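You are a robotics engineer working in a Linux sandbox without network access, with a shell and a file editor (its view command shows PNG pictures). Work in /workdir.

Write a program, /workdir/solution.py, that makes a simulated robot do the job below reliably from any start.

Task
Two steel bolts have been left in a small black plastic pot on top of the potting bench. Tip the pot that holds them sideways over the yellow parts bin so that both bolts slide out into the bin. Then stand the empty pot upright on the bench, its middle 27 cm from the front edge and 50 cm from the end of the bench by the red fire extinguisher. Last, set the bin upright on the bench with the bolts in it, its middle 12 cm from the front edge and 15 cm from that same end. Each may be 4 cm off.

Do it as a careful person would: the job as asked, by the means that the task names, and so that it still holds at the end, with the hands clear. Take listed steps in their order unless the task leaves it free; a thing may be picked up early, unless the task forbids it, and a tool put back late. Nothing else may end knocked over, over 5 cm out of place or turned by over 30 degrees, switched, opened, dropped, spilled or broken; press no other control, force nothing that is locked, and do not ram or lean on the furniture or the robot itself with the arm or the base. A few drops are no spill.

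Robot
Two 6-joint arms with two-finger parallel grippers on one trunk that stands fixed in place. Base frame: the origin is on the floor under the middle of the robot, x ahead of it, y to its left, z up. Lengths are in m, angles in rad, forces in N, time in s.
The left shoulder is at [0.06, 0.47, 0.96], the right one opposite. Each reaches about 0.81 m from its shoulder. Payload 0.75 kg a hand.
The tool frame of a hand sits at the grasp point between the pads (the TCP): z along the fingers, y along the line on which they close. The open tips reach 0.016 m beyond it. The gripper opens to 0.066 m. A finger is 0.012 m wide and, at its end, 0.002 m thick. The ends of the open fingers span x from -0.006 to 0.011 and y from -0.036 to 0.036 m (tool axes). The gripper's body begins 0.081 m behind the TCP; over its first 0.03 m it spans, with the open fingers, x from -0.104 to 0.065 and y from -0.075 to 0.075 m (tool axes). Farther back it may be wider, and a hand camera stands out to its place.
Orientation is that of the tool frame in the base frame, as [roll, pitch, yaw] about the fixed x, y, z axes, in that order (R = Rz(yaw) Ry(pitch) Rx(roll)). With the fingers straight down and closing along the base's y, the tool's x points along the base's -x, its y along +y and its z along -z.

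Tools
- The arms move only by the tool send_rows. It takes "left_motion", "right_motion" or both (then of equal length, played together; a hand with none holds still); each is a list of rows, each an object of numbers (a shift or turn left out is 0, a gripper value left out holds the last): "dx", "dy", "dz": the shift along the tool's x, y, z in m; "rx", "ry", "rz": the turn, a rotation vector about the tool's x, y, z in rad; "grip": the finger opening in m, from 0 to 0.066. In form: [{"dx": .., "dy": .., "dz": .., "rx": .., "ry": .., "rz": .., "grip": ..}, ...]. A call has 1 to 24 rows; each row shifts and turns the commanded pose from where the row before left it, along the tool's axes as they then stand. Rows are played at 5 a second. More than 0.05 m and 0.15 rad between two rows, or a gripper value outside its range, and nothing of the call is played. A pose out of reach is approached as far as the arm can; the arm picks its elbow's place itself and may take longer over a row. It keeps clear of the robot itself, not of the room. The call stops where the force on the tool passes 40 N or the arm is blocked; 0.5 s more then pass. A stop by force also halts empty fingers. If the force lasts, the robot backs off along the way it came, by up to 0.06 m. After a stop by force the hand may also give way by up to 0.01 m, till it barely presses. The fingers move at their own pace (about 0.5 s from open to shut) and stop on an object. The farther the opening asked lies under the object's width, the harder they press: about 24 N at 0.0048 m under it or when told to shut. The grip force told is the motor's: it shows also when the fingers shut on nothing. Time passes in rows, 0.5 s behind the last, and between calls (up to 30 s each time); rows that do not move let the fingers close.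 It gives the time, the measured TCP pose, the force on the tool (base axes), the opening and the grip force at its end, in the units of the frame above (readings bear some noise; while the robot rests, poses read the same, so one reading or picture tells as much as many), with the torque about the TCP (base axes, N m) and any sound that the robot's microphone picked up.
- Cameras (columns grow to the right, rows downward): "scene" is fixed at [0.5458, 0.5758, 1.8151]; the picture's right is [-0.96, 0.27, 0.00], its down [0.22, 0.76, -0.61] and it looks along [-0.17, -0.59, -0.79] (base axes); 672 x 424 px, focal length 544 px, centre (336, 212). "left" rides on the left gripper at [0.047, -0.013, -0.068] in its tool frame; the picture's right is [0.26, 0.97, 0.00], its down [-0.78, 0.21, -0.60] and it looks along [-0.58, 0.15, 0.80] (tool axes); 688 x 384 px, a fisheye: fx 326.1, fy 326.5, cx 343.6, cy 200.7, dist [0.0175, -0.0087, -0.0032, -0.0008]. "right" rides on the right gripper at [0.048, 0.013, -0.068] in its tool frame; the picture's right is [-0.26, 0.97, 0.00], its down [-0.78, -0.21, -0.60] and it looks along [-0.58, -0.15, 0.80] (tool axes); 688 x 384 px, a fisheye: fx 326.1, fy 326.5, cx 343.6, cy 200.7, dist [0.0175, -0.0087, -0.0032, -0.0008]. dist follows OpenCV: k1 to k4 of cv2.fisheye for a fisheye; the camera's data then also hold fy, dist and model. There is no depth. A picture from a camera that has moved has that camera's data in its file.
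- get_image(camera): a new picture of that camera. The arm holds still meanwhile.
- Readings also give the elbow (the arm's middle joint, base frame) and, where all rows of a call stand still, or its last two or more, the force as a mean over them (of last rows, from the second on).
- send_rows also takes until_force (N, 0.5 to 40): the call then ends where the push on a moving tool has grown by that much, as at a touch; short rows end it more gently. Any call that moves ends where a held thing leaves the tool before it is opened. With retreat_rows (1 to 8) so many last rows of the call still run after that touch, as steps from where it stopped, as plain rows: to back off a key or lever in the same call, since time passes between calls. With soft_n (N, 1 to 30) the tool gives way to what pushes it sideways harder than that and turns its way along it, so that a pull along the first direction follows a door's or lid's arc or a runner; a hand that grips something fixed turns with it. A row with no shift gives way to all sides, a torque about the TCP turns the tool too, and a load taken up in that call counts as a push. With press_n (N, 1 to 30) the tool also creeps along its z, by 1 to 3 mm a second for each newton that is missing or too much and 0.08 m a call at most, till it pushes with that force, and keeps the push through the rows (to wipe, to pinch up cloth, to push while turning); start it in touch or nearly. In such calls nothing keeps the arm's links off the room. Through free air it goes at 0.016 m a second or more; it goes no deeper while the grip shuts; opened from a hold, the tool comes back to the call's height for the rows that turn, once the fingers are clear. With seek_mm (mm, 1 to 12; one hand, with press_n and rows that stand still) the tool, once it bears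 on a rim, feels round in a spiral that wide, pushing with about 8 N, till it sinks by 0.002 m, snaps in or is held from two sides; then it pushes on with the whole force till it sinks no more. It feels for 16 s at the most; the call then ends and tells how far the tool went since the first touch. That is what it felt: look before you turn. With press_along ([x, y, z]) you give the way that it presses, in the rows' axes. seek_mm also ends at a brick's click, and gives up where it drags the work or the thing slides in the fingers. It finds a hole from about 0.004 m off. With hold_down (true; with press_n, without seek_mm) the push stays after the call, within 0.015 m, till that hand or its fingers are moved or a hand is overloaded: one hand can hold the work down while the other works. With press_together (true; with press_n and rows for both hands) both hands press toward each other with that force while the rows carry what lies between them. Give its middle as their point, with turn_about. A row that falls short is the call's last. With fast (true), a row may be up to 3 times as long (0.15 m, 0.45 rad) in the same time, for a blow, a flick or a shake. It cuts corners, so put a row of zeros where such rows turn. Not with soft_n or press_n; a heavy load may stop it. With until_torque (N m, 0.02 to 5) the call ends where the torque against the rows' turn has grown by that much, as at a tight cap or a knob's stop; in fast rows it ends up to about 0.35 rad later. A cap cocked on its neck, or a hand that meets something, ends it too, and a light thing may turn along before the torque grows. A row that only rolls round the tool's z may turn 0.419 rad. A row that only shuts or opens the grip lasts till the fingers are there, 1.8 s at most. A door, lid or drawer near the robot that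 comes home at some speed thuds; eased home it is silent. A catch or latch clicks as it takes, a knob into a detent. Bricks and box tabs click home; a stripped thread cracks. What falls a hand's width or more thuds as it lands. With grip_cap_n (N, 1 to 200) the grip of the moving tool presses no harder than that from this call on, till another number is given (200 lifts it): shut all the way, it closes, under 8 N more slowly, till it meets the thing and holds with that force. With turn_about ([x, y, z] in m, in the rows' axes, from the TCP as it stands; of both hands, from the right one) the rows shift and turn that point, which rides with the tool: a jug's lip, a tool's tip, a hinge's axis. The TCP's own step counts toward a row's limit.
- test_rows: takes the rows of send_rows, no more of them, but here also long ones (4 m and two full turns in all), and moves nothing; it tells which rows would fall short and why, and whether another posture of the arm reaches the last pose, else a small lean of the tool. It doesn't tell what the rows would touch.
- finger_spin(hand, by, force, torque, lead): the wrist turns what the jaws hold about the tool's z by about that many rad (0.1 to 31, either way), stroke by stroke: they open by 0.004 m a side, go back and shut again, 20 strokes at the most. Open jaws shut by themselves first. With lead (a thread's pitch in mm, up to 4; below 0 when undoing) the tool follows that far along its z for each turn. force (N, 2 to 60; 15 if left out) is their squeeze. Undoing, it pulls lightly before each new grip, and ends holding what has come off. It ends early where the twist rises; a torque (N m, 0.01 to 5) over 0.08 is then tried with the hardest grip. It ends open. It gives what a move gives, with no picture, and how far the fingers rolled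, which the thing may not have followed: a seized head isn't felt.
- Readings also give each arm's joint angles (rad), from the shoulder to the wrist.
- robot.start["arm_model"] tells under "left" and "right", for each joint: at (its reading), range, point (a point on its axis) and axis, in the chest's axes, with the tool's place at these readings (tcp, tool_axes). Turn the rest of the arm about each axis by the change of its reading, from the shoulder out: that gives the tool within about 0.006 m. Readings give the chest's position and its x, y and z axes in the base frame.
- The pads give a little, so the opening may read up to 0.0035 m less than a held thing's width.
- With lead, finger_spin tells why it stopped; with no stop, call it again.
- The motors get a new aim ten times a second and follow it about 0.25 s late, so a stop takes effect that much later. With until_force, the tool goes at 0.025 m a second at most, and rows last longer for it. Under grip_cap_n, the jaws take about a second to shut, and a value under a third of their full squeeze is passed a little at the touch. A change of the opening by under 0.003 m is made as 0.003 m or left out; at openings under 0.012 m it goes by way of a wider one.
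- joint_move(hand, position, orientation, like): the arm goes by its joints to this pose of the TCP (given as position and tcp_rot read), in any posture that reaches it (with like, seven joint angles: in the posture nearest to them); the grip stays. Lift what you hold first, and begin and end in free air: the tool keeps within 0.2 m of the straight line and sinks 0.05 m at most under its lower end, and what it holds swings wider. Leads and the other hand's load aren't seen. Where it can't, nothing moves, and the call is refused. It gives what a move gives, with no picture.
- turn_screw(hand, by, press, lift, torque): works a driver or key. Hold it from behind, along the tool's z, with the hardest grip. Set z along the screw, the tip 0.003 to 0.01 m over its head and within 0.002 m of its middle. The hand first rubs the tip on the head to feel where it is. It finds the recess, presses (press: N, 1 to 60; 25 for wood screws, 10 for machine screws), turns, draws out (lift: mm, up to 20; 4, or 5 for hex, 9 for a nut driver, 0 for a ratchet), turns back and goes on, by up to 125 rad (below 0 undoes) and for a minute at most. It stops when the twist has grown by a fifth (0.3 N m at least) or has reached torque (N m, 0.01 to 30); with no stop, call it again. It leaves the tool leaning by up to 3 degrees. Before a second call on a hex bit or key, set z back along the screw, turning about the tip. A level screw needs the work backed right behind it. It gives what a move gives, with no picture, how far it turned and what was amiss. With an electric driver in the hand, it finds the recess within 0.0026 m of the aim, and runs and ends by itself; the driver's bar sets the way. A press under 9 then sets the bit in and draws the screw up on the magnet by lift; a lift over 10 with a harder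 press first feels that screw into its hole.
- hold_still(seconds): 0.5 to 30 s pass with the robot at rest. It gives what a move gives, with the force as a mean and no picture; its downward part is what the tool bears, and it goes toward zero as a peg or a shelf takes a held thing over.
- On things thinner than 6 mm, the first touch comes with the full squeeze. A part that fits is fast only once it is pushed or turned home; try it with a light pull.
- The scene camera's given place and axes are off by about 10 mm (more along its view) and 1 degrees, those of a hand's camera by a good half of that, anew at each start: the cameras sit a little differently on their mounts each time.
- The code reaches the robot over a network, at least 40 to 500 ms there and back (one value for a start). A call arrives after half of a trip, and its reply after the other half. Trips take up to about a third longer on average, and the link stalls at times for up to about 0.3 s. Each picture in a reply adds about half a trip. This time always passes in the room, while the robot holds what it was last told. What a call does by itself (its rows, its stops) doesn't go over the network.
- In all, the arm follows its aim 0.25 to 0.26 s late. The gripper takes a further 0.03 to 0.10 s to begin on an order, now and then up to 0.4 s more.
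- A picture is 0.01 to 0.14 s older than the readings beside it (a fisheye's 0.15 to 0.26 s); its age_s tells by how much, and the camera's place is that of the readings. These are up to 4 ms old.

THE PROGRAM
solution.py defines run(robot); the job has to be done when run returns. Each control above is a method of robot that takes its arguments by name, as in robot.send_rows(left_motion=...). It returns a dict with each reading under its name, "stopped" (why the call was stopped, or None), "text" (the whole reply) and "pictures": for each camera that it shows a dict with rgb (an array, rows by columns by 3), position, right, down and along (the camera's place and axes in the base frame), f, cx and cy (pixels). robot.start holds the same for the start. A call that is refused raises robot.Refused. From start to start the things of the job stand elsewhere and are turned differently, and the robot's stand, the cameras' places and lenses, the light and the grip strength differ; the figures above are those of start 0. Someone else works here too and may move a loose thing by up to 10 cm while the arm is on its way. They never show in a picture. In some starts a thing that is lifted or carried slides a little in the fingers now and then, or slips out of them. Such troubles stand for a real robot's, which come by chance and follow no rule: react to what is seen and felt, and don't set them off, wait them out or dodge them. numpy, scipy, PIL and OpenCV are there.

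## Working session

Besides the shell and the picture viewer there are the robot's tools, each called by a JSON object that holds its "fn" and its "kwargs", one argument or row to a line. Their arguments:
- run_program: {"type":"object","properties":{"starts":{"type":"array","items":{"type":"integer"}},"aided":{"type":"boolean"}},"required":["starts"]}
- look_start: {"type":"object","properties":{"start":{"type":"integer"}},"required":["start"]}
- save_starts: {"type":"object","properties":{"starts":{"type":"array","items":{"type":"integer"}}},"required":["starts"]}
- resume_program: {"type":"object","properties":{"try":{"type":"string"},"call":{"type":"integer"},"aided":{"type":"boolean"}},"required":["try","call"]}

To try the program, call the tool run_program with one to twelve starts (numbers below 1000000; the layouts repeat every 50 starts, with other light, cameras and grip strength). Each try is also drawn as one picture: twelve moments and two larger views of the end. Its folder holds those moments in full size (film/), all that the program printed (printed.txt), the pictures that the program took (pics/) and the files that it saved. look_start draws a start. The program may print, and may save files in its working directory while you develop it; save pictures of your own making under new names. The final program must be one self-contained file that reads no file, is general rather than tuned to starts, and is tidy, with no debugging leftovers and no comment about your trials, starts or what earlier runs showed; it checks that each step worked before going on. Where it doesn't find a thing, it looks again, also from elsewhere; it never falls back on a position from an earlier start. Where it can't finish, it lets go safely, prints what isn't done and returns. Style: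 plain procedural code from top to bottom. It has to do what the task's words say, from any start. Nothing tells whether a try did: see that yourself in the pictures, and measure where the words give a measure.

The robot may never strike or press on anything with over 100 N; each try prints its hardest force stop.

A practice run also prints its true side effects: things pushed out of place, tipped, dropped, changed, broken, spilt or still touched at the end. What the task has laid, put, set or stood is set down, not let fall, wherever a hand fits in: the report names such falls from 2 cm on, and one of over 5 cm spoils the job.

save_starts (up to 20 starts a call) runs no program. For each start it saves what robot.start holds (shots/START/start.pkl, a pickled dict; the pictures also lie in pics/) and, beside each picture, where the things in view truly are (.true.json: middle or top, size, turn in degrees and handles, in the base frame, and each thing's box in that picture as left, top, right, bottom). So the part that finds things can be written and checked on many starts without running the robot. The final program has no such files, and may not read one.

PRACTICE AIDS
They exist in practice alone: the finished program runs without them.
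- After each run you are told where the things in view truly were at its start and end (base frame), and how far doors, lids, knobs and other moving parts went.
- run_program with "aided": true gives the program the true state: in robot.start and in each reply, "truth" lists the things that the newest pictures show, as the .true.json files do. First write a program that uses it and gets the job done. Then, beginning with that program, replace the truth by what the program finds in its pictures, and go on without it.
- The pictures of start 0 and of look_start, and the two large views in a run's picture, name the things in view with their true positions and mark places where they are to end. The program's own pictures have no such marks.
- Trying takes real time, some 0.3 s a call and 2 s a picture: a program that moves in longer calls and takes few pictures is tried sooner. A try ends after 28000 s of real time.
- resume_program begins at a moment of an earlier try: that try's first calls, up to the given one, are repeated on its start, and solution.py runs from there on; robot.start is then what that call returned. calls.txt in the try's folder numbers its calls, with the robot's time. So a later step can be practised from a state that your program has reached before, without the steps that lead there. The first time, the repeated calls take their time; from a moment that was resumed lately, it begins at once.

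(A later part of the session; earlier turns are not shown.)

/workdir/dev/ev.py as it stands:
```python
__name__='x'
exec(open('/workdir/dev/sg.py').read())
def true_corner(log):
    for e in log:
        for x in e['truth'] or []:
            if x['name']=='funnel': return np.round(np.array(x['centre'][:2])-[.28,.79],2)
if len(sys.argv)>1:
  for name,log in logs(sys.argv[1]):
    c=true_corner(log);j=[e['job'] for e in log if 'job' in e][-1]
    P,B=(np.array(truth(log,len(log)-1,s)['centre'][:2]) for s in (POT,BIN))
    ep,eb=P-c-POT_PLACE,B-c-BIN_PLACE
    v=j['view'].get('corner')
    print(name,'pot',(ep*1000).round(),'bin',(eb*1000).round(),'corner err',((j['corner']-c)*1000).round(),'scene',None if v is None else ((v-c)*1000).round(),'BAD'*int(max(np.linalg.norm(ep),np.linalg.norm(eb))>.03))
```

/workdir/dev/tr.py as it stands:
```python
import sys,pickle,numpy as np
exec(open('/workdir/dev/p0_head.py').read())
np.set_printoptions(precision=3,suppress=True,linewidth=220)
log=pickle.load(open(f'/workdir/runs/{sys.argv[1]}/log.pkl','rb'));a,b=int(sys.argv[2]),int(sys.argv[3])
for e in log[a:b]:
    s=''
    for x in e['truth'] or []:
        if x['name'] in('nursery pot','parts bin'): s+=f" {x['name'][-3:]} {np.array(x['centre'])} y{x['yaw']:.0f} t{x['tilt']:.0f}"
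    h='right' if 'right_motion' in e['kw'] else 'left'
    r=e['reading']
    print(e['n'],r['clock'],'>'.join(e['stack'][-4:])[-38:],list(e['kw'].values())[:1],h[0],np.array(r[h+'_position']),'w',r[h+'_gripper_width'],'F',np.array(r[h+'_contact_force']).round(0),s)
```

```bash
cd /workdir/dev; python ev.py '023*'; python pd.py '023*'; python tr.py 023_start1032 0 200 | cut -c1-220 | sed -n 60,135p
```

```text
023_start1022 pot [11.  6.] bin [-1. -4.] corner err [-1. -2.] scene [-15.   9.] 
023_start1023 pot [-4. 20.] bin [-4.  8.] corner err [-2.  7.] scene None 
023_start1024 pot [1. 0.] bin [6. 3.] corner err [-5. -5.] scene [9. 9.] 
023_start1025 pot [0. 3.] bin [ 7. -1.] corner err [-5.  0.] scene [-28.  11.] 
023_start1026 pot [ 3. -2.] bin [-3. -2.] corner err [-5. -7.] scene [-14.  25.] 
023_start1027 pot [ 5. -1.] bin [-6.  5.] corner err [2. 6.] scene [-15.  -7.] 
023_start1028 pot [-3. -4.] bin [ 3. -2.] corner err [-4. -6.] scene [13.  6.] 
023_start1029 pot [-1.  4.] bin [-12.  14.] corner err [-9.  8.] scene [-18. -16.] 
023_start1030 pot [ 1. -6.] bin [ 3. -4.] corner err [-2. -9.] scene [  1. -14.] 
023_start1031 pot [ 5. 11.] bin [10. 15.] corner err [-2. -3.] scene [ 3. 15.] 
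023_start1032 pot [  8. -12.] bin [8. 2.] corner err [ 3. -4.] scene [  3. -21.] 
023_start1033 pot [ 3. -4.] bin [ 1. -3.] corner err [-2.  1.] scene [-12.  15.] 
023 1022 a-1 dz  1 lean  1 depth 12 r-2 fwd 46 F  7 w11.3>8.6 t0>2>2 yaw-2 held d12 rot[ 0. -5.  3.] s0.69
023 1023 a-1 dz -3 lean  2 depth 11 r1 fwd-46 F  6 w14.0>8.7 t0>3>9 yaw+12 held d11 rot[-1. -8. -1.] s0.56
023 1024 a-1 dz  1 lean  2 depth 12 r46 fwd  4 F  4 w13.4>8.7 t0>3>7 yaw+4 held d11 rot[ 0. -7. -3.] s0.56
023 1025 a-1 dz -5 lean -3 depth 11 r-0 fwd-45 F  6 w11.1>8.5 t0>5>3 yaw-2 held d11 rot[ 0. -7. -1.] s0.58
023 1026 a-1 dz -2 lean  0 depth 11 r6 fwd-47 F  6 w 8.9>8.2 t0>3>4 yaw-2 held d10 rot[-1. -3. -1.] s0.56
023 1027 a+1 dz -2 lean  1 depth 12 r46 fwd  4 F  5 w 8.7>7.1 t0>2>4 yaw+5 held d11 rot[ 2. -2.  1.] s0.50
023 1028 a-1 dz -3 lean  2 depth 11 r10 fwd-45 F  7 w13.5>8.9 t0>3>6 yaw+11 held d13 rot[-1. -5. -2.] s0.50
023 1029 a-1 dz -1 lean  3 depth 11 r47 fwd  5 F  7 w12.6>8.7 t0>1>6 yaw+3 held d10 rot[-0. -4. -1.] s0.50
023 1030 a-1 dz -5 lean  0 depth 11 r4 fwd-45 F  6 w13.1>8.7 t0>4>7 yaw+8 held d12 rot[-1. -6. -2.] s0.56
023 1031 a-1 dz -6 lean -5 depth 12 r6 fwd-44 F  6 w 9.2>8.9 t0>4>2 yaw-1 held d14 rot[-1. -5. -2.] s0.52
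023 1032 a+1 dz -4 lean -3 depth 12 r-12 fwd 44 F  7 w10.0>6.8 t0>6>9 yaw+1 held d11 rot[ -1. -10.  -4.] s0.54
023 1033 a-1 dz -4 lean  0 depth 10 r47 fwd  4 F  6 w10.9>0.0 t0>3>0 yaw+5 
023 1033 a-1 dz -4 lean -0 depth 11 r47 fwd  6 F  6 w12.1>9.0 t0>4>6 yaw-0 held d8 rot[ 1. -8. -2.] s0.54
59 107.7 call_up>park>travel>follow [1] l [0.306 0.469 1.158] w 0.0658 F [12. -1.  8.]  pot [0.548 0.188 0.927] y-49 t0 bin [0.411 0.03  0.917] y20 t0
60 111.3 look_down>call_up>travel>follow [15] r [0.415 0.05  1.082] w 0.066 F [-18. -20.  -9.]  pot [0.548 0.188 0.927] y-49 t0 bin [0.411 0.03  0.917] y20 t0
61 111.3 recount>look_down>snap>snap ['right'] l [0.305 0.47  1.157] w 0.0658 F [10. -2.  6.]  pot [0.548 0.188 0.927] y-49 t0 bin [0.411 0.03  0.917] y20 t0
62 116.3 call_up>park>travel>follow [15] r [ 0.306 -0.468  1.156] w 0.066 F [12.  2.  7.]  pot [0.548 0.188 0.927] y-49 t0 bin [0.411 0.03  0.917] y20 t0
63 119.3 look_down>call_up>travel>follow [12] l [0.421 0.062 1.084] w 0.0658 F [-20.  17. -11.]  pot [0.548 0.188 0.927] y-49 t0 bin [0.411 0.03  0.917] y20 t0
64 119.3 recount>look_down>snap>snap ['left'] l [0.421 0.062 1.084] w 0.0658 F [-20.  17. -11.]  pot [0.548 0.188 0.927] y-49 t0 bin [0.411 0.03  0.917] y20 t0
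65 122.9 look_down>call_up>travel>follow [5] l [0.419 0.056 1.068] w 0.0658 F [10. -8.  1.]  pot [0.548 0.188 0.927] y-49 t0 bin [0.411 0.03  0.917] y20 t0
66 122.9 recount>look_down>snap>snap ['left'] l [0.419 0.056 1.068] w 0.0658 F [10. -8.  1.]  pot [0.548 0.188 0.927] y-49 t0 bin [0.411 0.03  0.917] y20 t0
67 128.0 overview>park>travel>follow [15] l [0.306 0.467 1.158] w 0.0658 F [11. -2.  8.]  pot [0.548 0.188 0.927] y-49 t0 bin [0.411 0.03  0.917] y20 t0
68 128.0 take_stock>overview>snap>snap ['scene'] l [0.306 0.467 1.158] w 0.0658 F [11. -2.  8.]  pot [0.548 0.188 0.927] y-49 t0 bin [0.411 0.03  0.917] y20 t0
69 133.0 take>call_up>travel>follow [14] r [0.361 0.017 1.053] w 0.066 F [-16. -21.  -8.]  pot [0.548 0.188 0.927] y-49 t0 bin [0.411 0.03  0.917] y20 t0
70 133.0 take>sight>snap>snap ['right'] l [0.304 0.469 1.157] w 0.0658 F [10. -1.  6.]  pot [0.548 0.188 0.927] y-49 t0 bin [0.411 0.03  0.917] y20 t0
71 136.0 do_step>move_bin>take>follow [3] r [0.362 0.015 0.992] w 0.066 F [20. 25.  6.]  pot [0.548 0.188 0.927] y-49 t0 bin [0.411 0.03  0.917] y20 t0
72 137.2 move_bin>take>home_in>follow [3] r [0.36  0.013 1.017] w 0.066 F [-2. -2. -8.]  pot [0.548 0.188 0.927] y-49 t0 bin [0.411 0.03  0.917] y20 t0
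73 137.2 take>sight>snap>snap ['right'] l [0.304 0.469 1.157] w 0.0658 F [ 6. -1.  5.]  pot [0.548 0.188 0.927] y-49 t0 bin [0.411 0.03  0.917] y20 t0
74 139.6 do_step>move_bin>take>follow [2] r [0.36  0.012 0.986] w 0.066 F [21. 24.  4.]  pot [0.548 0.188 0.927] y-49 t0 bin [0.411 0.03  0.917] y20 t0
75 139.6 take>sight>snap>snap ['right'] l [0.304 0.469 1.157] w 0.0658 F [ 7. -1.  3.]  pot [0.548 0.188 0.927] y-49 t0 bin [0.411 0.03  0.917] y20 t0
76 142.3 do_step>move_bin>take>follow [3] r [0.358 0.009 0.942] w 0.066 F [19. 21.  1.]  pot [0.548 0.188 0.927] y-49 t0 bin [0.411 0.03  0.917] y20 t0
77 143.2 move_bin>take>home_in>follow [1] r [0.357 0.011 0.943] w 0.066 F [-3. -4. -6.]  pot [0.548 0.188 0.927] y-49 t0 bin [0.411 0.03  0.917] y20 t0
78 144.4 move_bin>take>set_grip>follow [1] r [0.357 0.012 0.944] w 0.0024 F [ 5.  4. -0.]  pot [0.548 0.188 0.927] y-49 t0 bin [0.407 0.028 0.918] y19 t0
79 144.4 move_bin>check_bin_stays>snap>snap ['scene'] l [0.303 0.469 1.157] w 0.0658 F [ 5. -0.  2.]  pot [0.548 0.188 0.927] y-49 t0 bin [0.407 0.028 0.918] y19 t0
80 146.6 do_step>move_bin>lift>follow [3] r [0.358 0.013 0.979] w 0.0 F [-2. -4. -7.]  pot [0.548 0.188 0.927] y-49 t0 bin [0.406 0.028 0.917] y23 t0
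81 147.8 let_go>release>set_grip>follow [1] r [0.357 0.014 0.982] w 0.04 F [ 8. 11. -0.]  pot [0.548 0.188 0.927] y-49 t0 bin [0.406 0.028 0.917] y23 t0
82 149.4 work>let_go>release>follow [5] r [0.353 0.009 1.07 ] w 0.04 F [-18. -23. -12.]  pot [0.548 0.188 0.927] y-49 t0 bin [0.406 0.028 0.917] y23 t0
83 152.9 let_go>park>travel>follow [14] r [ 0.306 -0.469  1.157] w 0.066 F [11.  1.  9.]  pot [0.548 0.188 0.927] y-49 t0 bin [0.406 0.028 0.917] y23 t0
84 152.9 take_stock>overview>snap>snap ['scene'] l [0.303 0.469 1.157] w 0.0658 F [ 4. -0.  2.]  pot [0.548 0.188 0.927] y-49 t0 bin [0.406 0.028 0.917] y23 t0
85 159.4 look_down>call_up>travel>follow [24] l [0.537 0.195 1.091] w 0.0658 F [-19.  14.  -9.]  pot [0.548 0.188 0.927] y-49 t0 bin [0.406 0.028 0.917] y23 t0
86 160.3 look_down>call_up>travel>follow [1] l [0.54  0.178 1.085] w 0.0658 F [-19.  15. -10.]  pot [0.548 0.188 0.927] y-49 t0 bin [0.406 0.028 0.917] y23 t0
87 160.3 measure_thing>look_down>snap>snap ['left'] l [0.54  0.178 1.085] w 0.0658 F [-19.  15. -10.]  pot [0.548 0.188 0.927] y-49 t0 bin [0.406 0.028 0.917] y23 t0
88 163.1 look_down>call_up>travel>follow [6] l [0.399 0.016 1.084] w 0.0658 F [-5.  8. -1.]  pot [0.548 0.188 0.927] y-49 t0 bin [0.406 0.028 0.917] y23 t0
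89 163.1 measure_thing>look_down>snap>snap ['left'] l [0.399 0.016 1.084] w 0.0658 F [-5.  8. -1.]  pot [0.548 0.188 0.927] y-49 t0 bin [0.406 0.028 0.917] y23 t0
90 167.6 look_down>call_up>travel>follow [5] l [0.4   0.043 1.084] w 0.0658 F [-10.  18.  -8.]  pot [0.548 0.188 0.927] y-49 t0 bin [0.406 0.028 0.917] y23 t0
91 167.6 recount>look_down>snap>snap ['left'] l [0.4   0.043 1.084] w 0.0658 F [-10.  18.  -8.]  pot [0.548 0.188 0.927] y-49 t0 bin [0.406 0.028 0.917] y23 t0
92 174.2 call_up>park>travel>follow [24] l [0.32  0.461 1.158] w 0.0658 F [12. -2.  9.]  pot [0.548 0.188 0.927] y-49 t0 bin [0.406 0.028 0.917] y23 t0
93 175.0 call_up>park>travel>follow [1] l [0.306 0.468 1.157] w 0.0658 F [11. -1.  9.]  pot [0.548 0.188 0.927] y-49 t0 bin [0.406 0.028 0.917] y23 t0
94 178.6 look_down>call_up>travel>follow [15] r [0.412 0.049 1.082] w 0.066 F [-18. -20.  -8.]  pot [0.548 0.188 0.927] y-49 t0 bin [0.406 0.028 0.917] y23 t0
95 178.6 recount>look_down>snap>snap ['right'] l [0.305 0.469 1.157] w 0.0658 F [ 9. -0.  6.]  pot [0.548 0.188 0.927] y-49 t0 bin [0.406 0.028 0.917] y23 t0
96 183.6 overview>park>travel>follow [15] r [ 0.306 -0.468  1.157] w 0.066 F [12.  1.  8.]  pot [0.548 0.188 0.927] y-49 t0 bin [0.406 0.028 0.917] y23 t0
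97 183.6 take_stock>overview>snap>snap ['scene'] l [0.305 0.469 1.156] w 0.0658 F [ 8. -0.  4.]  pot [0.548 0.188 0.927] y-49 t0 bin [0.406 0.028 0.917] y23 t0
98 188.6 take>call_up>travel>follow [14] r [0.358 0.013 1.053] w 0.066 F [-18. -22.  -9.]  pot [0.548 0.188 0.927] y-49 t0 bin [0.406 0.028 0.917] y23 t0
99 188.6 take>sight>snap>snap ['right'] l [0.304 0.469 1.156] w 0.0658 F [6. 0. 2.]  pot [0.548 0.188 0.927] y-49 t0 bin [0.406 0.028 0.917] y23 t0
100 190.8 do_step>move_bin>take>follow [3] r [0.358 0.008 0.991] w 0.066 F [20. 26.  5.]  pot [0.548 0.188 0.927] y-49 t0 bin [0.406 0.028 0.917] y23 t0
101 192.1 move_bin>take>home_in>follow [3] r [0.357 0.007 1.019] w 0.066 F [-6. -5. -8.]  pot [0.548 0.188 0.927] y-49 t0 bin [0.406 0.028 0.917] y23 t0
102 192.1 take>sight>snap>snap ['right'] l [0.304 0.469 1.156] w 0.0658 F [ 5. -1.  2.]  pot [0.548 0.188 0.927] y-49 t0 bin [0.406 0.028 0.917] y23 t0
103 194.0 do_step>move_bin>take>follow [2] r [0.356 0.008 0.987] w 0.066 F [21. 25.  5.]  pot [0.548 0.188 0.927] y-49 t0 bin [0.406 0.028 0.917] y23 t0
104 194.0 take>sight>snap>snap ['right'] l [0.304 0.469 1.156] w 0.0658 F [5. 0. 2.]  pot [0.548 0.188 0.927] y-49 t0 bin [0.406 0.028 0.917] y23 t0
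105 196.3 do_step>move_bin>take>follow [3] r [0.354 0.006 0.943] w 0.066 F [17. 20.  1.]  pot [0.548 0.188 0.927] y-49 t0 bin [0.406 0.028 0.917] y23 t0
106 197.1 move_bin>take>home_in>follow [1] r [0.353 0.007 0.942] w 0.066 F [ 3.  3. -3.]  pot [0.548 0.188 0.927] y-49 t0 bin [0.406 0.028 0.917] y23 t0
107 198.4 move_bin>take>set_grip>follow [1] r [0.353 0.009 0.944] w 0.0024 F [13. 14.  1.]  pot [0.548 0.188 0.927] y-49 t0 bin [0.403 0.027 0.918] y22 t0
108 198.4 move_bin>check_bin_stays>snap>snap ['scene'] l [0.303 0.469 1.157] w 0.0658 F [5. 0. 1.]  pot [0.548 0.188 0.927] y-49 t0 bin [0.403 0.027 0.918] y22 t0
109 200.4 do_step>move_bin>lift>follow [3] r [0.353 0.009 0.975] w 0.0022 F [ -1.  -3. -10.]  pot [0.548 0.188 0.927] y-49 t0 bin [0.401 0.026 0.944] y23 t5
110 202.6 work>do_step>move_bin>follow [8] r [ 0.348 -0.166  0.986] w 0.0022 F [15. 11. -1.]  pot [0.548 0.188 0.927] y-49 t0 bin [ 0.397 -0.15   0.955] y20 t4
111 203.9 do_step>move_bin>home_in>follow [3] r [ 0.346 -0.167  0.972] w 0.0022 F [10.  8.  1.]  pot [0.548 0.188 0.927] y-49 t0 bin [ 0.395 -0.151  0.942] y20 t4
112 204.7 do_step>move_bin>home_in>follow [1] r [ 0.347 -0.167  0.97 ] w 0.0022 F [6. 4. 3.]  pot [0.548 0.188 0.927] y-49 t0 bin [ 0.397 -0.15   0.941] y20 t3
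113 206.0 do_step>move_bin>set_down>follow [3] r [ 0.347 -0.167  0.965] w 0.0022 F [4. 2. 4.]  pot [0.548 0.188 0.927] y-49 t0 bin [ 0.397 -0.15   0.936] y20 t3
114 207.2 do_step>move_bin>set_down>follow [3] r [ 0.347 -0.167  0.96 ] w 0.0022 F [ 1. -1.  6.]  pot [0.548 0.188 0.927] y-49 t0 bin [ 0.397 -0.15   0.931] y20 t2
115 208.4 do_step>move_bin>set_down>follow [3] r [ 0.347 -0.166  0.952] w 0.0022 F [ 2. -0.  4.]  pot [0.548 0.188 0.927] y-49 t0 bin [ 0.397 -0.15   0.923] y20 t2
116 209.7 do_step>move_bin>set_down>follow [3] r [ 0.347 -0.165  0.946] w 0.0022 F [ 1. -1.  7.]  pot [0.548 0.188 0.927] y-49 t0 bin [ 0.398 -0.148  0.919] y20 t1
117 210.9 do_step>move_bin>set_down>follow [3] r [ 0.348 -0.164  0.944] w 0.0022 F [ 1. -0. 15.]  pot [0.548 0.188 0.927] y-49 t0 bin [ 0.398 -0.147  0.917] y20 t0
118 212.2 do_step>move_bin>set_down>follow [3] r [ 0.347 -0.164  0.944] w 0.0022 F [-9. -4. -1.]  pot [0.548 0.188 0.927] y-49 t0 bin [ 0.398 -0.147  0.917] y20 t0
119 213.2 set_down>release>set_grip>follow [1] r [ 0.347 -0.166  0.943] w 0.0402 F [-3. -4.  3.]  pot [0.548 0.188 0.927] y-49 t0 bin [ 0.398 -0.148  0.917] y20 t0
120 214.8 move_bin>set_down>release>follow [5] r [ 0.347 -0.166  0.995] w 0.0402 F [ 2.  1. -9.]  pot [0.548 0.188 0.927] y-49 t0 bin [ 0.398 -0.148  0.917] y20 t0
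121 215.7 park>travel>rise>follow [1] r [ 0.348 -0.164  1.033] w 0.0402 F [ 2.  1. -9.]  pot [0.548 0.188 0.927] y-49 t0 bin [ 0.398 -0.148  0.917] y20 t0
122 218.3 overview>park>travel>follow [10] r [ 0.305 -0.468  1.157] w 0.066 F [13.  0.  8.]  pot [0.548 0.188 0.927] y-49 t0 bin [ 0.398 -0.148  0.917] y20 t0
123 218.3 take_stock>overview>snap>snap ['scene'] l [0.303 0.469 1.157] w 0.0658 F [ 2. -0.  1.]  pot [0.548 0.188 0.927] y-49 t0 bin [ 0.398 -0.148  0.917] y20 t0
124 222.1 look_down>call_up>travel>follow [9] r [ 0.407 -0.184  1.087] w 0.066 F [-16. -10.  -8.]  pot [0.548 0.188 0.927] y-49 t0 bin [ 0.398 -0.148  0.917] y20 t0
125 222.1 measure_thing>look_down>snap>snap ['right'] l [0.302 0.469 1.158] w 0.0658 F [ 3. -1.  0.]  pot [0.548 0.188 0.927] y-49 t0 bin [ 0.398 -0.148  0.917] y20 t0
126 226.5 overview>park>travel>follow [9] r [ 0.305 -0.469  1.157] w 0.066 F [12.  1.  8.]  pot [0.548 0.188 0.927] y-49 t0 bin [ 0.398 -0.148  0.917] y20 t0
127 226.5 take_stock>overview>snap>snap ['scene'] l [0.302 0.469 1.158] w 0.0658 F [ 3. -0.  1.]  pot [0.548 0.188 0.927] y-49 t0 bin [ 0.398 -0.148  0.917] y20 t0
```

View /workdir/runs/023_start1027/film.png

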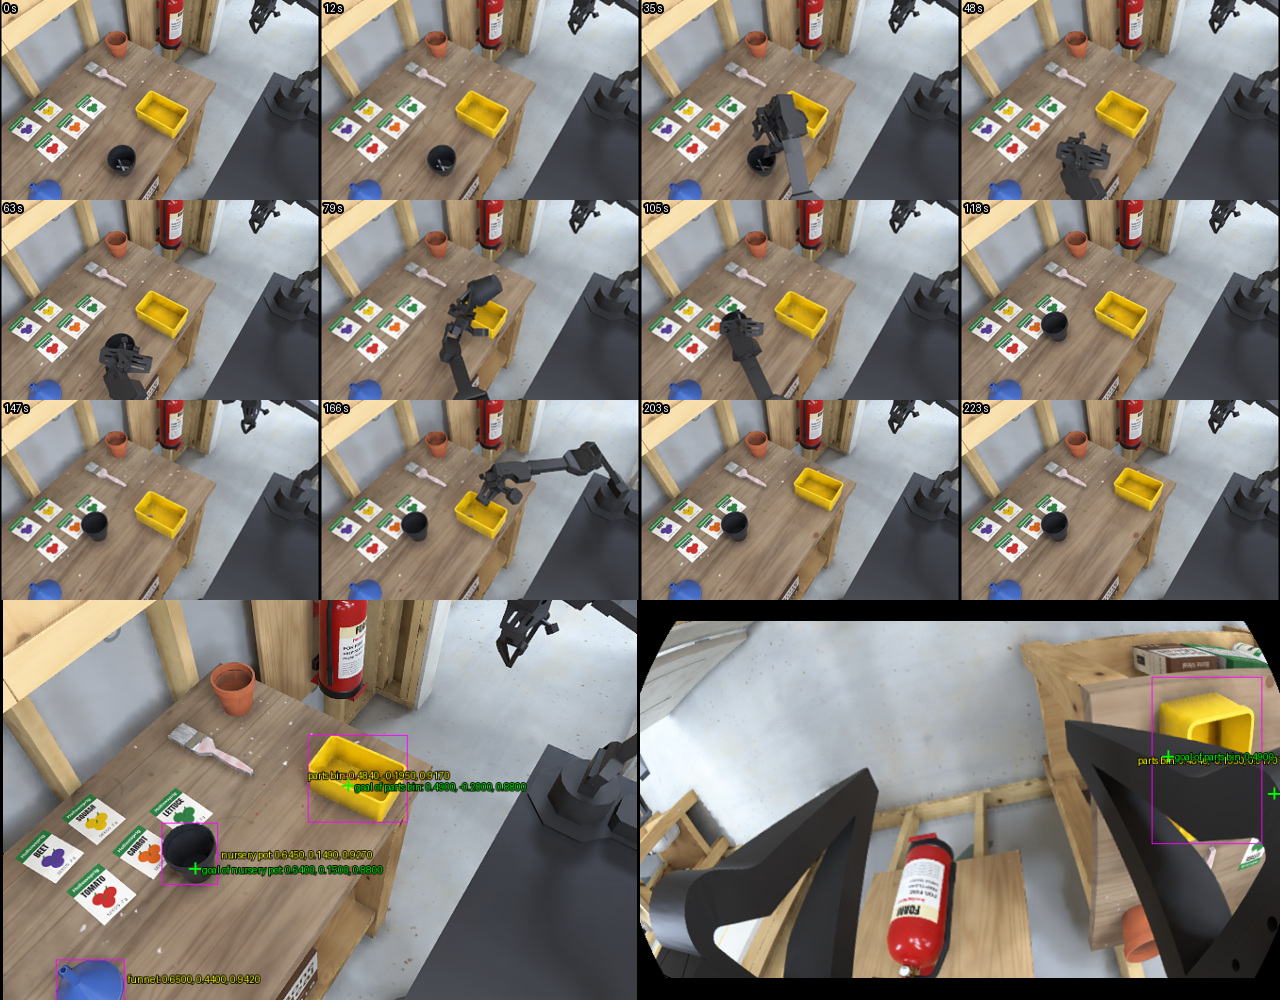

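```bash
cd /workdir; ls runs/023_start1027/pics | tail -5; cd dev; python tr.py 023_start1033 15 32 | cut -c1-200; python tr.py 023_start1031 0 200 | cut -c1-200 | grep -n -B8 -A3 let_go | head -50
```

```text
115_scene.png
118_right.json
118_right.png
122_scene.json
122_scene.png
15 29.6 take>sight>snap>snap ['left'] l [0.439 0.195 1.085] w 0.066 F [ 2. -1.  8.]  pot [0.428 0.153 0.926] y0 t0 bin [ 0.425 -0.044  0.917] y177 t0
16 31.9 do_step>move_pot>take>follow [4] l [0.433 0.2   1.024] w 0.066 F [ 2. -2.  6.]  pot [0.428 0.153 0.926] y0 t0 bin [ 0.425 -0.044  0.917] y177 t0
17 31.9 take>sight>snap>snap ['left'] l [0.433 0.2   1.024] w 0.066 F [ 2. -2.  6.]  pot [0.428 0.153 0.926] y0 t0 bin [ 0.425 -0.044  0.917] y177 t0
18 33.8 do_step>move_pot>take>follow [2] l [0.433 0.199 0.988] w 0.066 F [ 2. -3.  6.]  pot [0.428 0.153 0.926] y0 t0 bin [ 0.425 -0.044  0.917] y177 t0
19 34.7 move_pot>take>home_in>follow [1] l [0.432 0.201 0.983] w 0.066 F [ 2. -4.  7.]  pot [0.428 0.153 0.926] y0 t0 bin [ 0.425 -0.044  0.917] y177 t0
20 34.7 take>sight>snap>snap ['left'] l [0.432 0.201 0.983] w 0.066 F [ 2. -4.  7.]  pot [0.428 0.153 0.926] y0 t0 bin [ 0.425 -0.044  0.917] y177 t0
21 36.6 do_step>move_pot>take>follow [2] l [0.432 0.2   0.958] w 0.066 F [ 1. -4.  6.]  pot [0.428 0.153 0.926] y0 t0 bin [ 0.425 -0.044  0.917] y177 t0
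22 38.0 move_pot>take>set_grip>follow [1] l [0.433 0.2   0.958] w 0.0109 F [-3.  2.  5.]  pot [0.426 0.158 0.928] y-5 t3 bin [ 0.425 -0.044  0.917] y177 t0
23 40.7 do_step>move_pot>lift>follow [7] l [0.433 0.201 1.055] w 0.0 F [-0.  3. -2.]  pot [0.445 0.194 0.926] y-5 t0 bin [ 0.425 -0.044  0.917] y177 t0
24 41.8 let_go>release>set_grip>follow [1] l [0.432 0.201 1.055] w 0.04 F [-4.  4. -3.]  pot [0.445 0.194 0.926] y-5 t0 bin [ 0.425 -0.044  0.917] y177 t0
25 43.5 work>let_go>release>follow [5] l [0.434 0.199 1.113] w 0.04 F [-0.  0. -9.]  pot [0.445 0.194 0.926] y-5 t0 bin [ 0.425 -0.044  0.917] y177 t0
26 49.0 let_go>park>travel>follow [24] l [0.314 0.467 1.15 ] w 0.066 F [ 3. -1. -7.]  pot [0.445 0.194 0.926] y-5 t0 bin [ 0.425 -0.044  0.917] y177 t0
27 49.9 let_go>park>travel>follow [1] l [0.303 0.471 1.154] w 0.066 F [ 2. -2. -7.]  pot [0.445 0.194 0.926] y-5 t0 bin [ 0.425 -0.044  0.917] y177 t0
28 49.9 take_stock>overview>snap>snap ['scene'] l [0.303 0.471 1.154] w 0.066 F [ 2. -2. -7.]  pot [0.445 0.194 0.926] y-5 t0 bin [ 0.425 -0.044  0.917] y177 t0
29 53.3 look_down>call_up>travel>follow [8] l [0.435 0.215 1.089] w 0.066 F [-22.   9. -13.]  pot [0.445 0.194 0.926] y-5 t0 bin [ 0.425 -0.044  0.917] y177 t0
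30 53.3 measure_thing>look_down>snap>snap ['left'] l [0.435 0.215 1.089] w 0.066 F [-22.   9. -13.]  pot [0.445 0.194 0.926] y-5 t0 bin [ 0.425 -0.044  0.917] y177 t0
31 56.4 look_down>call_up>travel>follow [7] l [ 0.414 -0.045  1.091] w 0.066 F [ 6. -6.  8.]  pot [0.445 0.194 0.926] y-5 t0 bin [ 0.425 -0.044  0.917] y177 t0
14-13 31.7 overview>park>travel>follow [11] l [0.304 0.469 1.159] w 0.0659 F [11. -2.  7.]  pot [0.462 0.122 0.926] y0 t0 bin [ 0.46  -0.16   0.917] y-95 t0
15-14 31.7 take_stock>overview>snap>snap ['scene'] l [0.304 0.469 1.159] w 0.0659 F [11. -2.  7.]  pot [0.462 0.122 0.926] y0 t0 bin [ 0.46  -0.16   0.917] y-95 t0
16-15 40.8 take>call_up>travel>follow [24] r [ 0.453 -0.224  1.057] w 0.0659 F [-12. -10.  -7.]  pot [0.462 0.122 0.926] y0 t0 bin [ 0.46  -0.16   0.917] y-95 t0
17-16 40.8 take>sight>snap>snap ['right'] l [0.301 0.47  1.159] w 0.0659 F [ 8. -1.  4.]  pot [0.462 0.122 0.926] y0 t0 bin [ 0.46  -0.16   0.917] y-95 t0
18-17 42.9 make_room>move_bin>take>follow [3] r [ 0.455 -0.22   1.021] w 0.0659 F [1. 1. 7.]  pot [0.462 0.122 0.926] y0 t0 bin [ 0.455 -0.183  0.917] y-95 t0
19-18 43.8 move_bin>take>home_in>follow [1] r [ 0.455 -0.219  1.014] w 0.0659 F [2. 2. 7.]  pot [0.462 0.122 0.926] y0 t0 bin [ 0.438 -0.253  0.917] y-95 t0
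20-19 43.8 take>sight>snap>snap ['right'] l [0.301 0.471 1.159] w 0.0659 F [7. 0. 4.]  pot [0.462 0.122 0.926] y0 t0 bin [ 0.438 -0.253  0.917] y-95 t0
21-20 45.4 park>travel>rise>follow [2] r [ 0.455 -0.22   1.048] w 0.0659 F [-11.  -8.  -7.]  pot [0.462 0.122 0.926] y0 t0 bin [ 0.438 -0.253  0.917] y-95 t0
22:21 50.9 let_go>park>travel>follow [24] r [ 0.305 -0.471  1.157] w 0.0659 F [11. -0.  7.]  pot [0.462 0.122 0.926] y0 t0 bin [ 0.438 -0.253  0.917] y-95 t0
23-22 50.9 take_stock>overview>snap>snap ['scene'] l [0.301 0.47  1.159] w 0.0659 F [6. 0. 2.]  pot [0.462 0.122 0.926] y0 t0 bin [ 0.438 -0.253  0.917] y-95 t0
24-23 54.8 look_down>call_up>travel>follow [11] l [0.459 0.139 1.087] w 0.0659 F [-21.  12.  -9.]  pot [0.462 0.122 0.926] y0 t0 bin [ 0.438 -0.253  0.917] y-95 t0
25-24 54.8 measure_thing>look_down>snap>snap ['left'] l [0.459 0.139 1.087] w 0.0659 F [-21.  12.  -9.]  pot [0.462 0.122 0.926] y0 t0 bin [ 0.438 -0.253  0.917] y-95 t0
```

View /workdir/runs/023_start1027/pics/118_right.png

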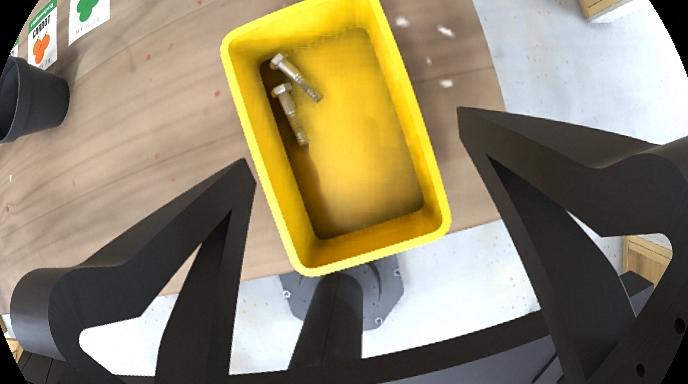

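{"fn": "run_program", "kwargs": {
  "starts": [1034,1035,1036,1037,1038,1039,1040,1041,1042,1043,1044,1045],
  "aided": true
}}

```text
start 1034: the program ran to its end; ended at 146 s after 88 calls; force stops 0; side effects: none; picture: runs/024_start1034/film.png
truly, at the start (base frame, m): nursery pot middle [0.367, 0.153, 0.926], turned 0.0 degrees; parts bin middle [0.342, -0.109, 0.917], turned -134.0 degrees; medium hex bolt middle [0.366, 0.156, 0.893], turned 26.0 degrees; medium hex bolt middle [0.371, 0.161, 0.902], turned -24.0 degrees; potting bench top top [0.58, 0.67, 0.88], turned 0.0 degrees; measuring jug middle [0.39, 0.55, 0.952], turned -90.0 degrees; funnel middle [0.55, 0.39, 0.942], turned 0.0 degrees; clay pot middle [0.38, 0.75, 0.927], turned 0.0 degrees; plant food cap middle [0.67, 0.53, 1.038], turned -90.0 degrees; plant food bottle middle [0.67, 0.53, 0.955], turned -90.0 degrees
truly, at the end (base frame, m): nursery pot middle [0.534, 0.095, 0.927], turned 2.0 degrees; parts bin middle [0.383, -0.251, 0.917], turned -137.0 degrees; medium hex bolt middle [0.357, -0.213, 0.892], turned -59.0 degrees; medium hex bolt middle [0.414, -0.26, 0.892], turned -145.0 degrees; funnel middle [0.55, 0.39, 0.942], turned 0.0 degrees
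Done: both bolts are in the bin, and the pot and the bin stand at their places
corner [ 0.27  -0.402] tips 1 bolts {'bin': 2, 'pot': 0}

start 1035: the program ran to its end; ended at 176 s after 97 calls; force stops 0; side effects: none; picture: runs/024_start1035/film.png
truly, at the start (base frame, m): nursery pot middle [0.462, 0.175, 0.926], turned 0.0 degrees; parts bin middle [0.468, -0.082, 0.917], turned 96.0 degrees; medium hex bolt middle [0.461, 0.178, 0.893], turned 26.0 degrees; medium hex bolt middle [0.466, 0.183, 0.902], turned -24.0 degrees; potting bench top top [0.63, 0.72, 0.88], turned 0.0 degrees; measuring jug middle [0.44, 0.6, 0.952], turned -90.0 degrees; funnel middle [0.6, 0.44, 0.942], turned 0.0 degrees; clay pot middle [0.43, 0.8, 0.927], turned 0.0 degrees; plant food cap middle [0.72, 0.58, 1.038], turned -90.0 degrees
truly, at the end (base frame, m): nursery pot middle [0.592, 0.14, 0.927], turned 1.0 degrees; parts bin middle [0.438, -0.202, 0.917], turned 98.0 degrees; medium hex bolt middle [0.384, -0.187, 0.89], turned 42.0 degrees; medium hex bolt middle [0.393, -0.219, 0.892], turned 88.0 degrees; measuring jug middle [0.44, 0.6, 0.952], turned -90.0 degrees; funnel middle [0.6, 0.44, 0.942], turned 0.0 degrees
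Done: both bolts are in the bin, and the pot and the bin stand at their places
corner [ 0.316 -0.352] tips 1 bolts {'bin': 2, 'pot': 0}

start 1036: the program ran to its end; ended at 257 s after 137 calls; force stops 0; side effects: none; picture: runs/024_start1036/film.png
truly, at the start (base frame, m): nursery pot middle [0.462, 0.198, 0.926], turned 0.0 degrees; parts bin middle [0.437, -0.054, 0.917], turned -125.0 degrees; medium hex bolt middle [0.461, 0.201, 0.893], turned 26.0 degrees; medium hex bolt middle [0.466, 0.206, 0.902], turned -24.0 degrees; measuring jug middle [0.44, 0.65, 0.952], turned -90.0 degrees; funnel middle [0.6, 0.49, 0.942], turned 0.0 degrees
truly, at the end (base frame, m): nursery pot middle [0.595, 0.193, 0.927], turned 19.0 degrees; parts bin middle [0.435, -0.138, 0.917], turned -124.0 degrees; medium hex bolt middle [0.367, -0.137, 0.889], turned 155.0 degrees; medium hex bolt middle [0.437, -0.12, 0.89], turned -37.0 degrees
  [25 t=50.5] do_step>move_pot>lift>follow stopped in row 7 (left hand): the held thing left the tool; the comman
Setback: stopped in row 7 (left hand): the held thing left the tool; the commanded pose is now the measured one
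  [51 t=101.6] do_step>move_pot>lift>follow stopped in row 7 (left hand): the held thing left the tool; the comman
Setback: stopped in row 7 (left hand): the held thing left the tool; the commanded pose is now the measured one
Done: both bolts are in the bin, and the pot and the bin stand at their places
corner [ 0.32 -0.3 ] tips 1 bolts {'bin': 2, 'pot': 0}

start 1037: the program ran to its end; ended at 201 s after 123 calls; force stops 0; side effects: none; picture: runs/024_start1037/film.png
truly, at the start (base frame, m): nursery pot middle [0.512, 0.235, 0.926], turned 0.0 degrees; parts bin middle [0.51, -0.011, 0.917], turned -140.0 degrees; medium hex bolt middle [0.511, 0.238, 0.893], turned 26.0 degrees; medium hex bolt middle [0.516, 0.243, 0.902], turned -24.0 degrees; potting bench top top [0.68, 0.72, 0.88], turned 0.0 degrees; measuring jug middle [0.49, 0.6, 0.952], turned -90.0 degrees; funnel middle [0.65, 0.44, 0.942], turned 0.0 degrees; clay pot middle [0.48, 0.8, 0.927], turned 0.0 degrees
truly, at the end (base frame, m): nursery pot middle [0.65, 0.137, 0.927], turned -4.0 degrees; parts bin middle [0.493, -0.197, 0.917], turned -179.0 degrees; medium hex bolt middle [0.518, -0.193, 0.889], turned 134.0 degrees; medium hex bolt middle [0.48, -0.256, 0.89], turned 47.0 degrees; potting bench top top [0.68, 0.72, 0.88], turned 0.0 degrees; measuring jug middle [0.49, 0.6, 0.952], turned -90.0 degrees; funnel middle [0.65, 0.44, 0.942], turned 0.0 degrees; clay pot middle [0.48, 0.8, 0.927], turned 0.0 degrees
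Done: both bolts are in the bin, and the pot and the bin stand at their places
corner [ 0.373 -0.367] tips 1 bolts {'bin': 2, 'pot': 0}

start 1038: the program ran to its end; ended at 186 s after 118 calls; force stops 0; side effects: none; picture: runs/024_start1038/film.png
truly, at the start (base frame, m): nursery pot middle [0.404, 0.153, 0.926], turned 0.0 degrees; parts bin middle [0.379, -0.069, 0.917], turned 20.0 degrees; medium hex bolt middle [0.403, 0.156, 0.893], turned 26.0 degrees; medium hex bolt middle [0.408, 0.161, 0.902], turned -24.0 degrees; potting bench top top [0.63, 0.67, 0.88], turned 0.0 degrees; measuring jug middle [0.44, 0.55, 0.952], turned -90.0 degrees; clay pot middle [0.43, 0.75, 0.927], turned 0.0 degrees; funnel middle [0.6, 0.39, 0.942], turned 0.0 degrees; plant food cap middle [0.72, 0.53, 1.038], turned -90.0 degrees
truly, at the end (base frame, m): nursery pot middle [0.592, 0.099, 0.927], turned 3.0 degrees; parts bin middle [0.443, -0.248, 0.917], turned 19.0 degrees; medium hex bolt middle [0.42, -0.191, 0.889], turned -128.0 degrees; medium hex bolt middle [0.475, -0.271, 0.889], turned -79.0 degrees; funnel middle [0.6, 0.39, 0.942], turned 0.0 degrees
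Done: both bolts are in the bin, and the pot and the bin stand at their places
corner [ 0.322 -0.406] tips 1 bolts {'bin': 2, 'pot': 0}

start 1039: the program ran to its end; ended at 208 s after 119 calls; force stops 0; side effects: none; picture: runs/024_start1039/film.png
truly, at the start (base frame, m): nursery pot middle [0.512, 0.236, 0.926], turned 0.0 degrees; parts bin middle [0.495, -0.008, 0.917], turned -42.0 degrees; medium hex bolt middle [0.511, 0.239, 0.893], turned 26.0 degrees; medium hex bolt middle [0.516, 0.244, 0.902], turned -24.0 degrees; measuring jug middle [0.49, 0.6, 0.952], turned -90.0 degrees; funnel middle [0.65, 0.44, 0.942], turned 0.0 degrees; clay pot middle [0.48, 0.8, 0.927], turned 0.0 degrees
truly, at the end (base frame, m): nursery pot middle [0.64, 0.154, 0.927], turned 3.0 degrees; parts bin middle [0.485, -0.19, 0.917], turned -38.0 degrees; medium hex bolt middle [0.422, -0.204, 0.888], turned 55.0 degrees; medium hex bolt middle [0.474, -0.245, 0.892], turned 95.0 degrees
Done: both bolts are in the bin, and the pot and the bin stand at their places
corner [ 0.361 -0.343] tips 1 bolts {'bin': 2, 'pot': 0}

start 1040: the program ran to its end; ended at 183 s after 93 calls; force stops 0; side effects: none; picture: runs/024_start1040/film.png
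truly, at the start (base frame, m): nursery pot middle [0.379, 0.253, 0.926], turned 0.0 degrees; parts bin middle [0.367, -0.002, 0.917], turned -97.0 degrees; medium hex bolt middle [0.378, 0.256, 0.893], turned 26.0 degrees; medium hex bolt middle [0.383, 0.261, 0.902], turned -24.0 degrees; potting bench top top [0.58, 0.77, 0.88], turned 0.0 degrees
truly, at the end (base frame, m): nursery pot middle [0.543, 0.195, 0.927], turned -1.0 degrees; parts bin middle [0.378, -0.146, 0.917], turned -93.0 degrees; medium hex bolt middle [0.359, -0.172, 0.892], turned -41.0 degrees; medium hex bolt middle [0.353, -0.113, 0.888], turned 6.0 degrees; potting bench top top [0.58, 0.77, 0.88], turned 0.0 degrees; measuring jug middle [0.39, 0.65, 0.952], turned -90.0 degrees; funnel middle [0.55, 0.49, 0.942], turned 0.0 degrees
Done: both bolts are in the bin, and the pot and the bin stand at their places
corner [ 0.26  -0.299] tips 1 bolts {'bin': 2, 'pot': 0}

start 1041: the program ran to its end; ended at 162 s after 94 calls; force stops 0; side effects: none; picture: runs/024_start1041/film.png
truly, at the start (base frame, m): nursery pot middle [0.462, 0.196, 0.926], turned 0.0 degrees; parts bin middle [0.447, -0.038, 0.917], turned 37.0 degrees; medium hex bolt middle [0.461, 0.199, 0.893], turned 26.0 degrees; medium hex bolt middle [0.466, 0.204, 0.902], turned -24.0 degrees; measuring jug middle [0.44, 0.65, 0.952], turned -90.0 degrees; funnel middle [0.6, 0.49, 0.942], turned 0.0 degrees
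truly, at the end (base frame, m): nursery pot middle [0.592, 0.206, 0.927], turned 2.0 degrees; parts bin middle [0.439, -0.137, 0.917], turned 38.0 degrees; medium hex bolt middle [0.384, -0.107, 0.911], turned 177.0 degrees; medium hex bolt middle [0.382, -0.088, 0.892], turned 43.0 degrees
Done: both bolts are in the bin, and the pot and the bin stand at their places
corner [ 0.313 -0.297] tips 1 bolts {'bin': 2, 'pot': 0}

start 1042: the program ran to its end; ended at 163 s after 95 calls; force stops 0; side effects: none; picture: runs/024_start1042/film.png
truly, at the start (base frame, m): nursery pot middle [0.422, 0.203, 0.926], turned 0.0 degrees; parts bin middle [0.403, 0.005, 0.917], turned -80.0 degrees; medium hex bolt middle [0.421, 0.206, 0.893], turned 26.0 degrees; medium hex bolt middle [0.426, 0.211, 0.902], turned -24.0 degrees; potting bench top top [0.63, 0.72, 0.88], turned 0.0 degrees; measuring jug middle [0.44, 0.6, 0.952], turned -90.0 degrees; funnel middle [0.6, 0.44, 0.942], turned 0.0 degrees; clay pot middle [0.43, 0.8, 0.927], turned 0.0 degrees; plant food cap middle [0.72, 0.58, 1.038], turned -90.0 degrees
truly, at the end (base frame, m): nursery pot middle [0.583, 0.144, 0.927], turned 21.0 degrees; parts bin middle [0.429, -0.197, 0.917], turned -83.0 degrees; medium hex bolt middle [0.378, -0.238, 0.89], turned -176.0 degrees; medium hex bolt middle [0.373, -0.202, 0.89], turned -9.0 degrees; measuring jug middle [0.44, 0.6, 0.952], turned -90.0 degrees; funnel middle [0.6, 0.44, 0.942], turned 0.0 degrees; clay pot middle [0.43, 0.8, 0.927], turned 0.0 degrees
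Done: both bolts are in the bin, and the pot and the bin stand at their places
corner [ 0.316 -0.348] tips 1 bolts {'bin': 2, 'pot': 0}

start 1043: the program ran to its end; ended at 165 s after 85 calls; force stops 0; side effects: none; picture: runs/024_start1043/film.png
truly, at the start (base frame, m): nursery pot middle [0.397, 0.253, 0.926], turned 0.0 degrees; parts bin middle [0.398, -0.024, 0.917], turned -92.0 degrees; medium hex bolt middle [0.396, 0.256, 0.893], turned 26.0 degrees; medium hex bolt middle [0.401, 0.261, 0.902], turned -24.0 degrees; potting bench top top [0.63, 0.77, 0.88], turned 0.0 degrees; measuring jug middle [0.44, 0.65, 0.952], turned -90.0 degrees; funnel middle [0.6, 0.49, 0.942], turned 0.0 degrees
truly, at the end (base frame, m): nursery pot middle [0.583, 0.192, 0.927], turned -3.0 degrees; parts bin middle [0.446, -0.152, 0.917], turned -103.0 degrees; medium hex bolt middle [0.381, -0.157, 0.892], turned -105.0 degrees; medium hex bolt middle [0.411, -0.114, 0.889], turned -22.0 degrees; funnel middle [0.6, 0.49, 0.942], turned 0.0 degrees
Done: both bolts are in the bin, and the pot and the bin stand at their places
corner [ 0.324 -0.296] tips 1 bolts {'bin': 2, 'pot': 0}

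start 1044: the program ran to its end; ended at 173 s after 95 calls; force stops 0; side effects: none; picture: runs/024_start1044/film.png
truly, at the start (base frame, m): nursery pot middle [0.512, 0.205, 0.926], turned 0.0 degrees; parts bin middle [0.497, -0.027, 0.917], turned -81.0 degrees; medium hex bolt middle [0.511, 0.208, 0.893], turned 26.0 degrees; medium hex bolt middle [0.516, 0.213, 0.902], turned -24.0 degrees; potting bench top top [0.68, 0.77, 0.88], turned 0.0 degrees; measuring jug middle [0.49, 0.65, 0.952], turned -90.0 degrees; funnel middle [0.65, 0.49, 0.942], turned 0.0 degrees
truly, at the end (base frame, m): nursery pot middle [0.638, 0.197, 0.927], turned 6.0 degrees; parts bin middle [0.498, -0.151, 0.917], turned -80.0 degrees; medium hex bolt middle [0.436, -0.129, 0.91], turned -138.0 degrees; medium hex bolt middle [0.456, -0.162, 0.892], turned 38.0 degrees
Done: both bolts are in the bin, and the pot and the bin stand at their places
corner [ 0.369 -0.305] tips 1 bolts {'bin': 2, 'pot': 0}

start 1045: the program ran to its end; ended at 316 s after 169 calls; force stops 0; side effects: none; picture: runs/024_start1045/film.png
truly, at the start (base frame, m): nursery pot middle [0.462, 0.119, 0.926], turned 0.0 degrees; parts bin middle [0.484, -0.134, 0.917], turned -102.0 degrees; medium hex bolt middle [0.461, 0.122, 0.893], turned 26.0 degrees; medium hex bolt middle [0.466, 0.127, 0.902], turned -24.0 degrees; potting bench top top [0.63, 0.67, 0.88], turned 0.0 degrees; measuring jug middle [0.44, 0.55, 0.952], turned -90.0 degrees; clay pot middle [0.43, 0.75, 0.927], turned 0.0 degrees; funnel middle [0.6, 0.39, 0.942], turned 0.0 degrees; plant food cap middle [0.72, 0.53, 1.038], turned -90.0 degrees
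truly, at the end (base frame, m): nursery pot middle [0.59, 0.092, 0.927], turned 38.0 degrees; parts bin middle [0.445, -0.247, 0.917], turned -33.0 degrees; medium hex bolt middle [0.423, -0.261, 0.89], turned -84.0 degrees; medium hex bolt middle [0.435, -0.293, 0.895], turned 138.0 degrees; funnel middle [0.6, 0.39, 0.942], turned 0.0 degrees
  [27 t=54.8] do_step>move_pot>tip_pot>follow stopped in row 6 (left hand): the held thing left the tool; the comman
Setback: stopped in row 6 (left hand): the held thing left the tool; the commanded pose is now the measured one
  [53 t=110.3] do_step>move_pot>lift>follow stopped in row 7 (left hand): the held thing left the tool; the comman
Setback: stopped in row 7 (left hand): the held thing left the tool; the commanded pose is now the measured one
Done: both bolts are in the bin, and the pot and the bin stand at their places
corner [ 0.322 -0.406] tips 1 bolts {'bin': 2, 'pot': 0}
```

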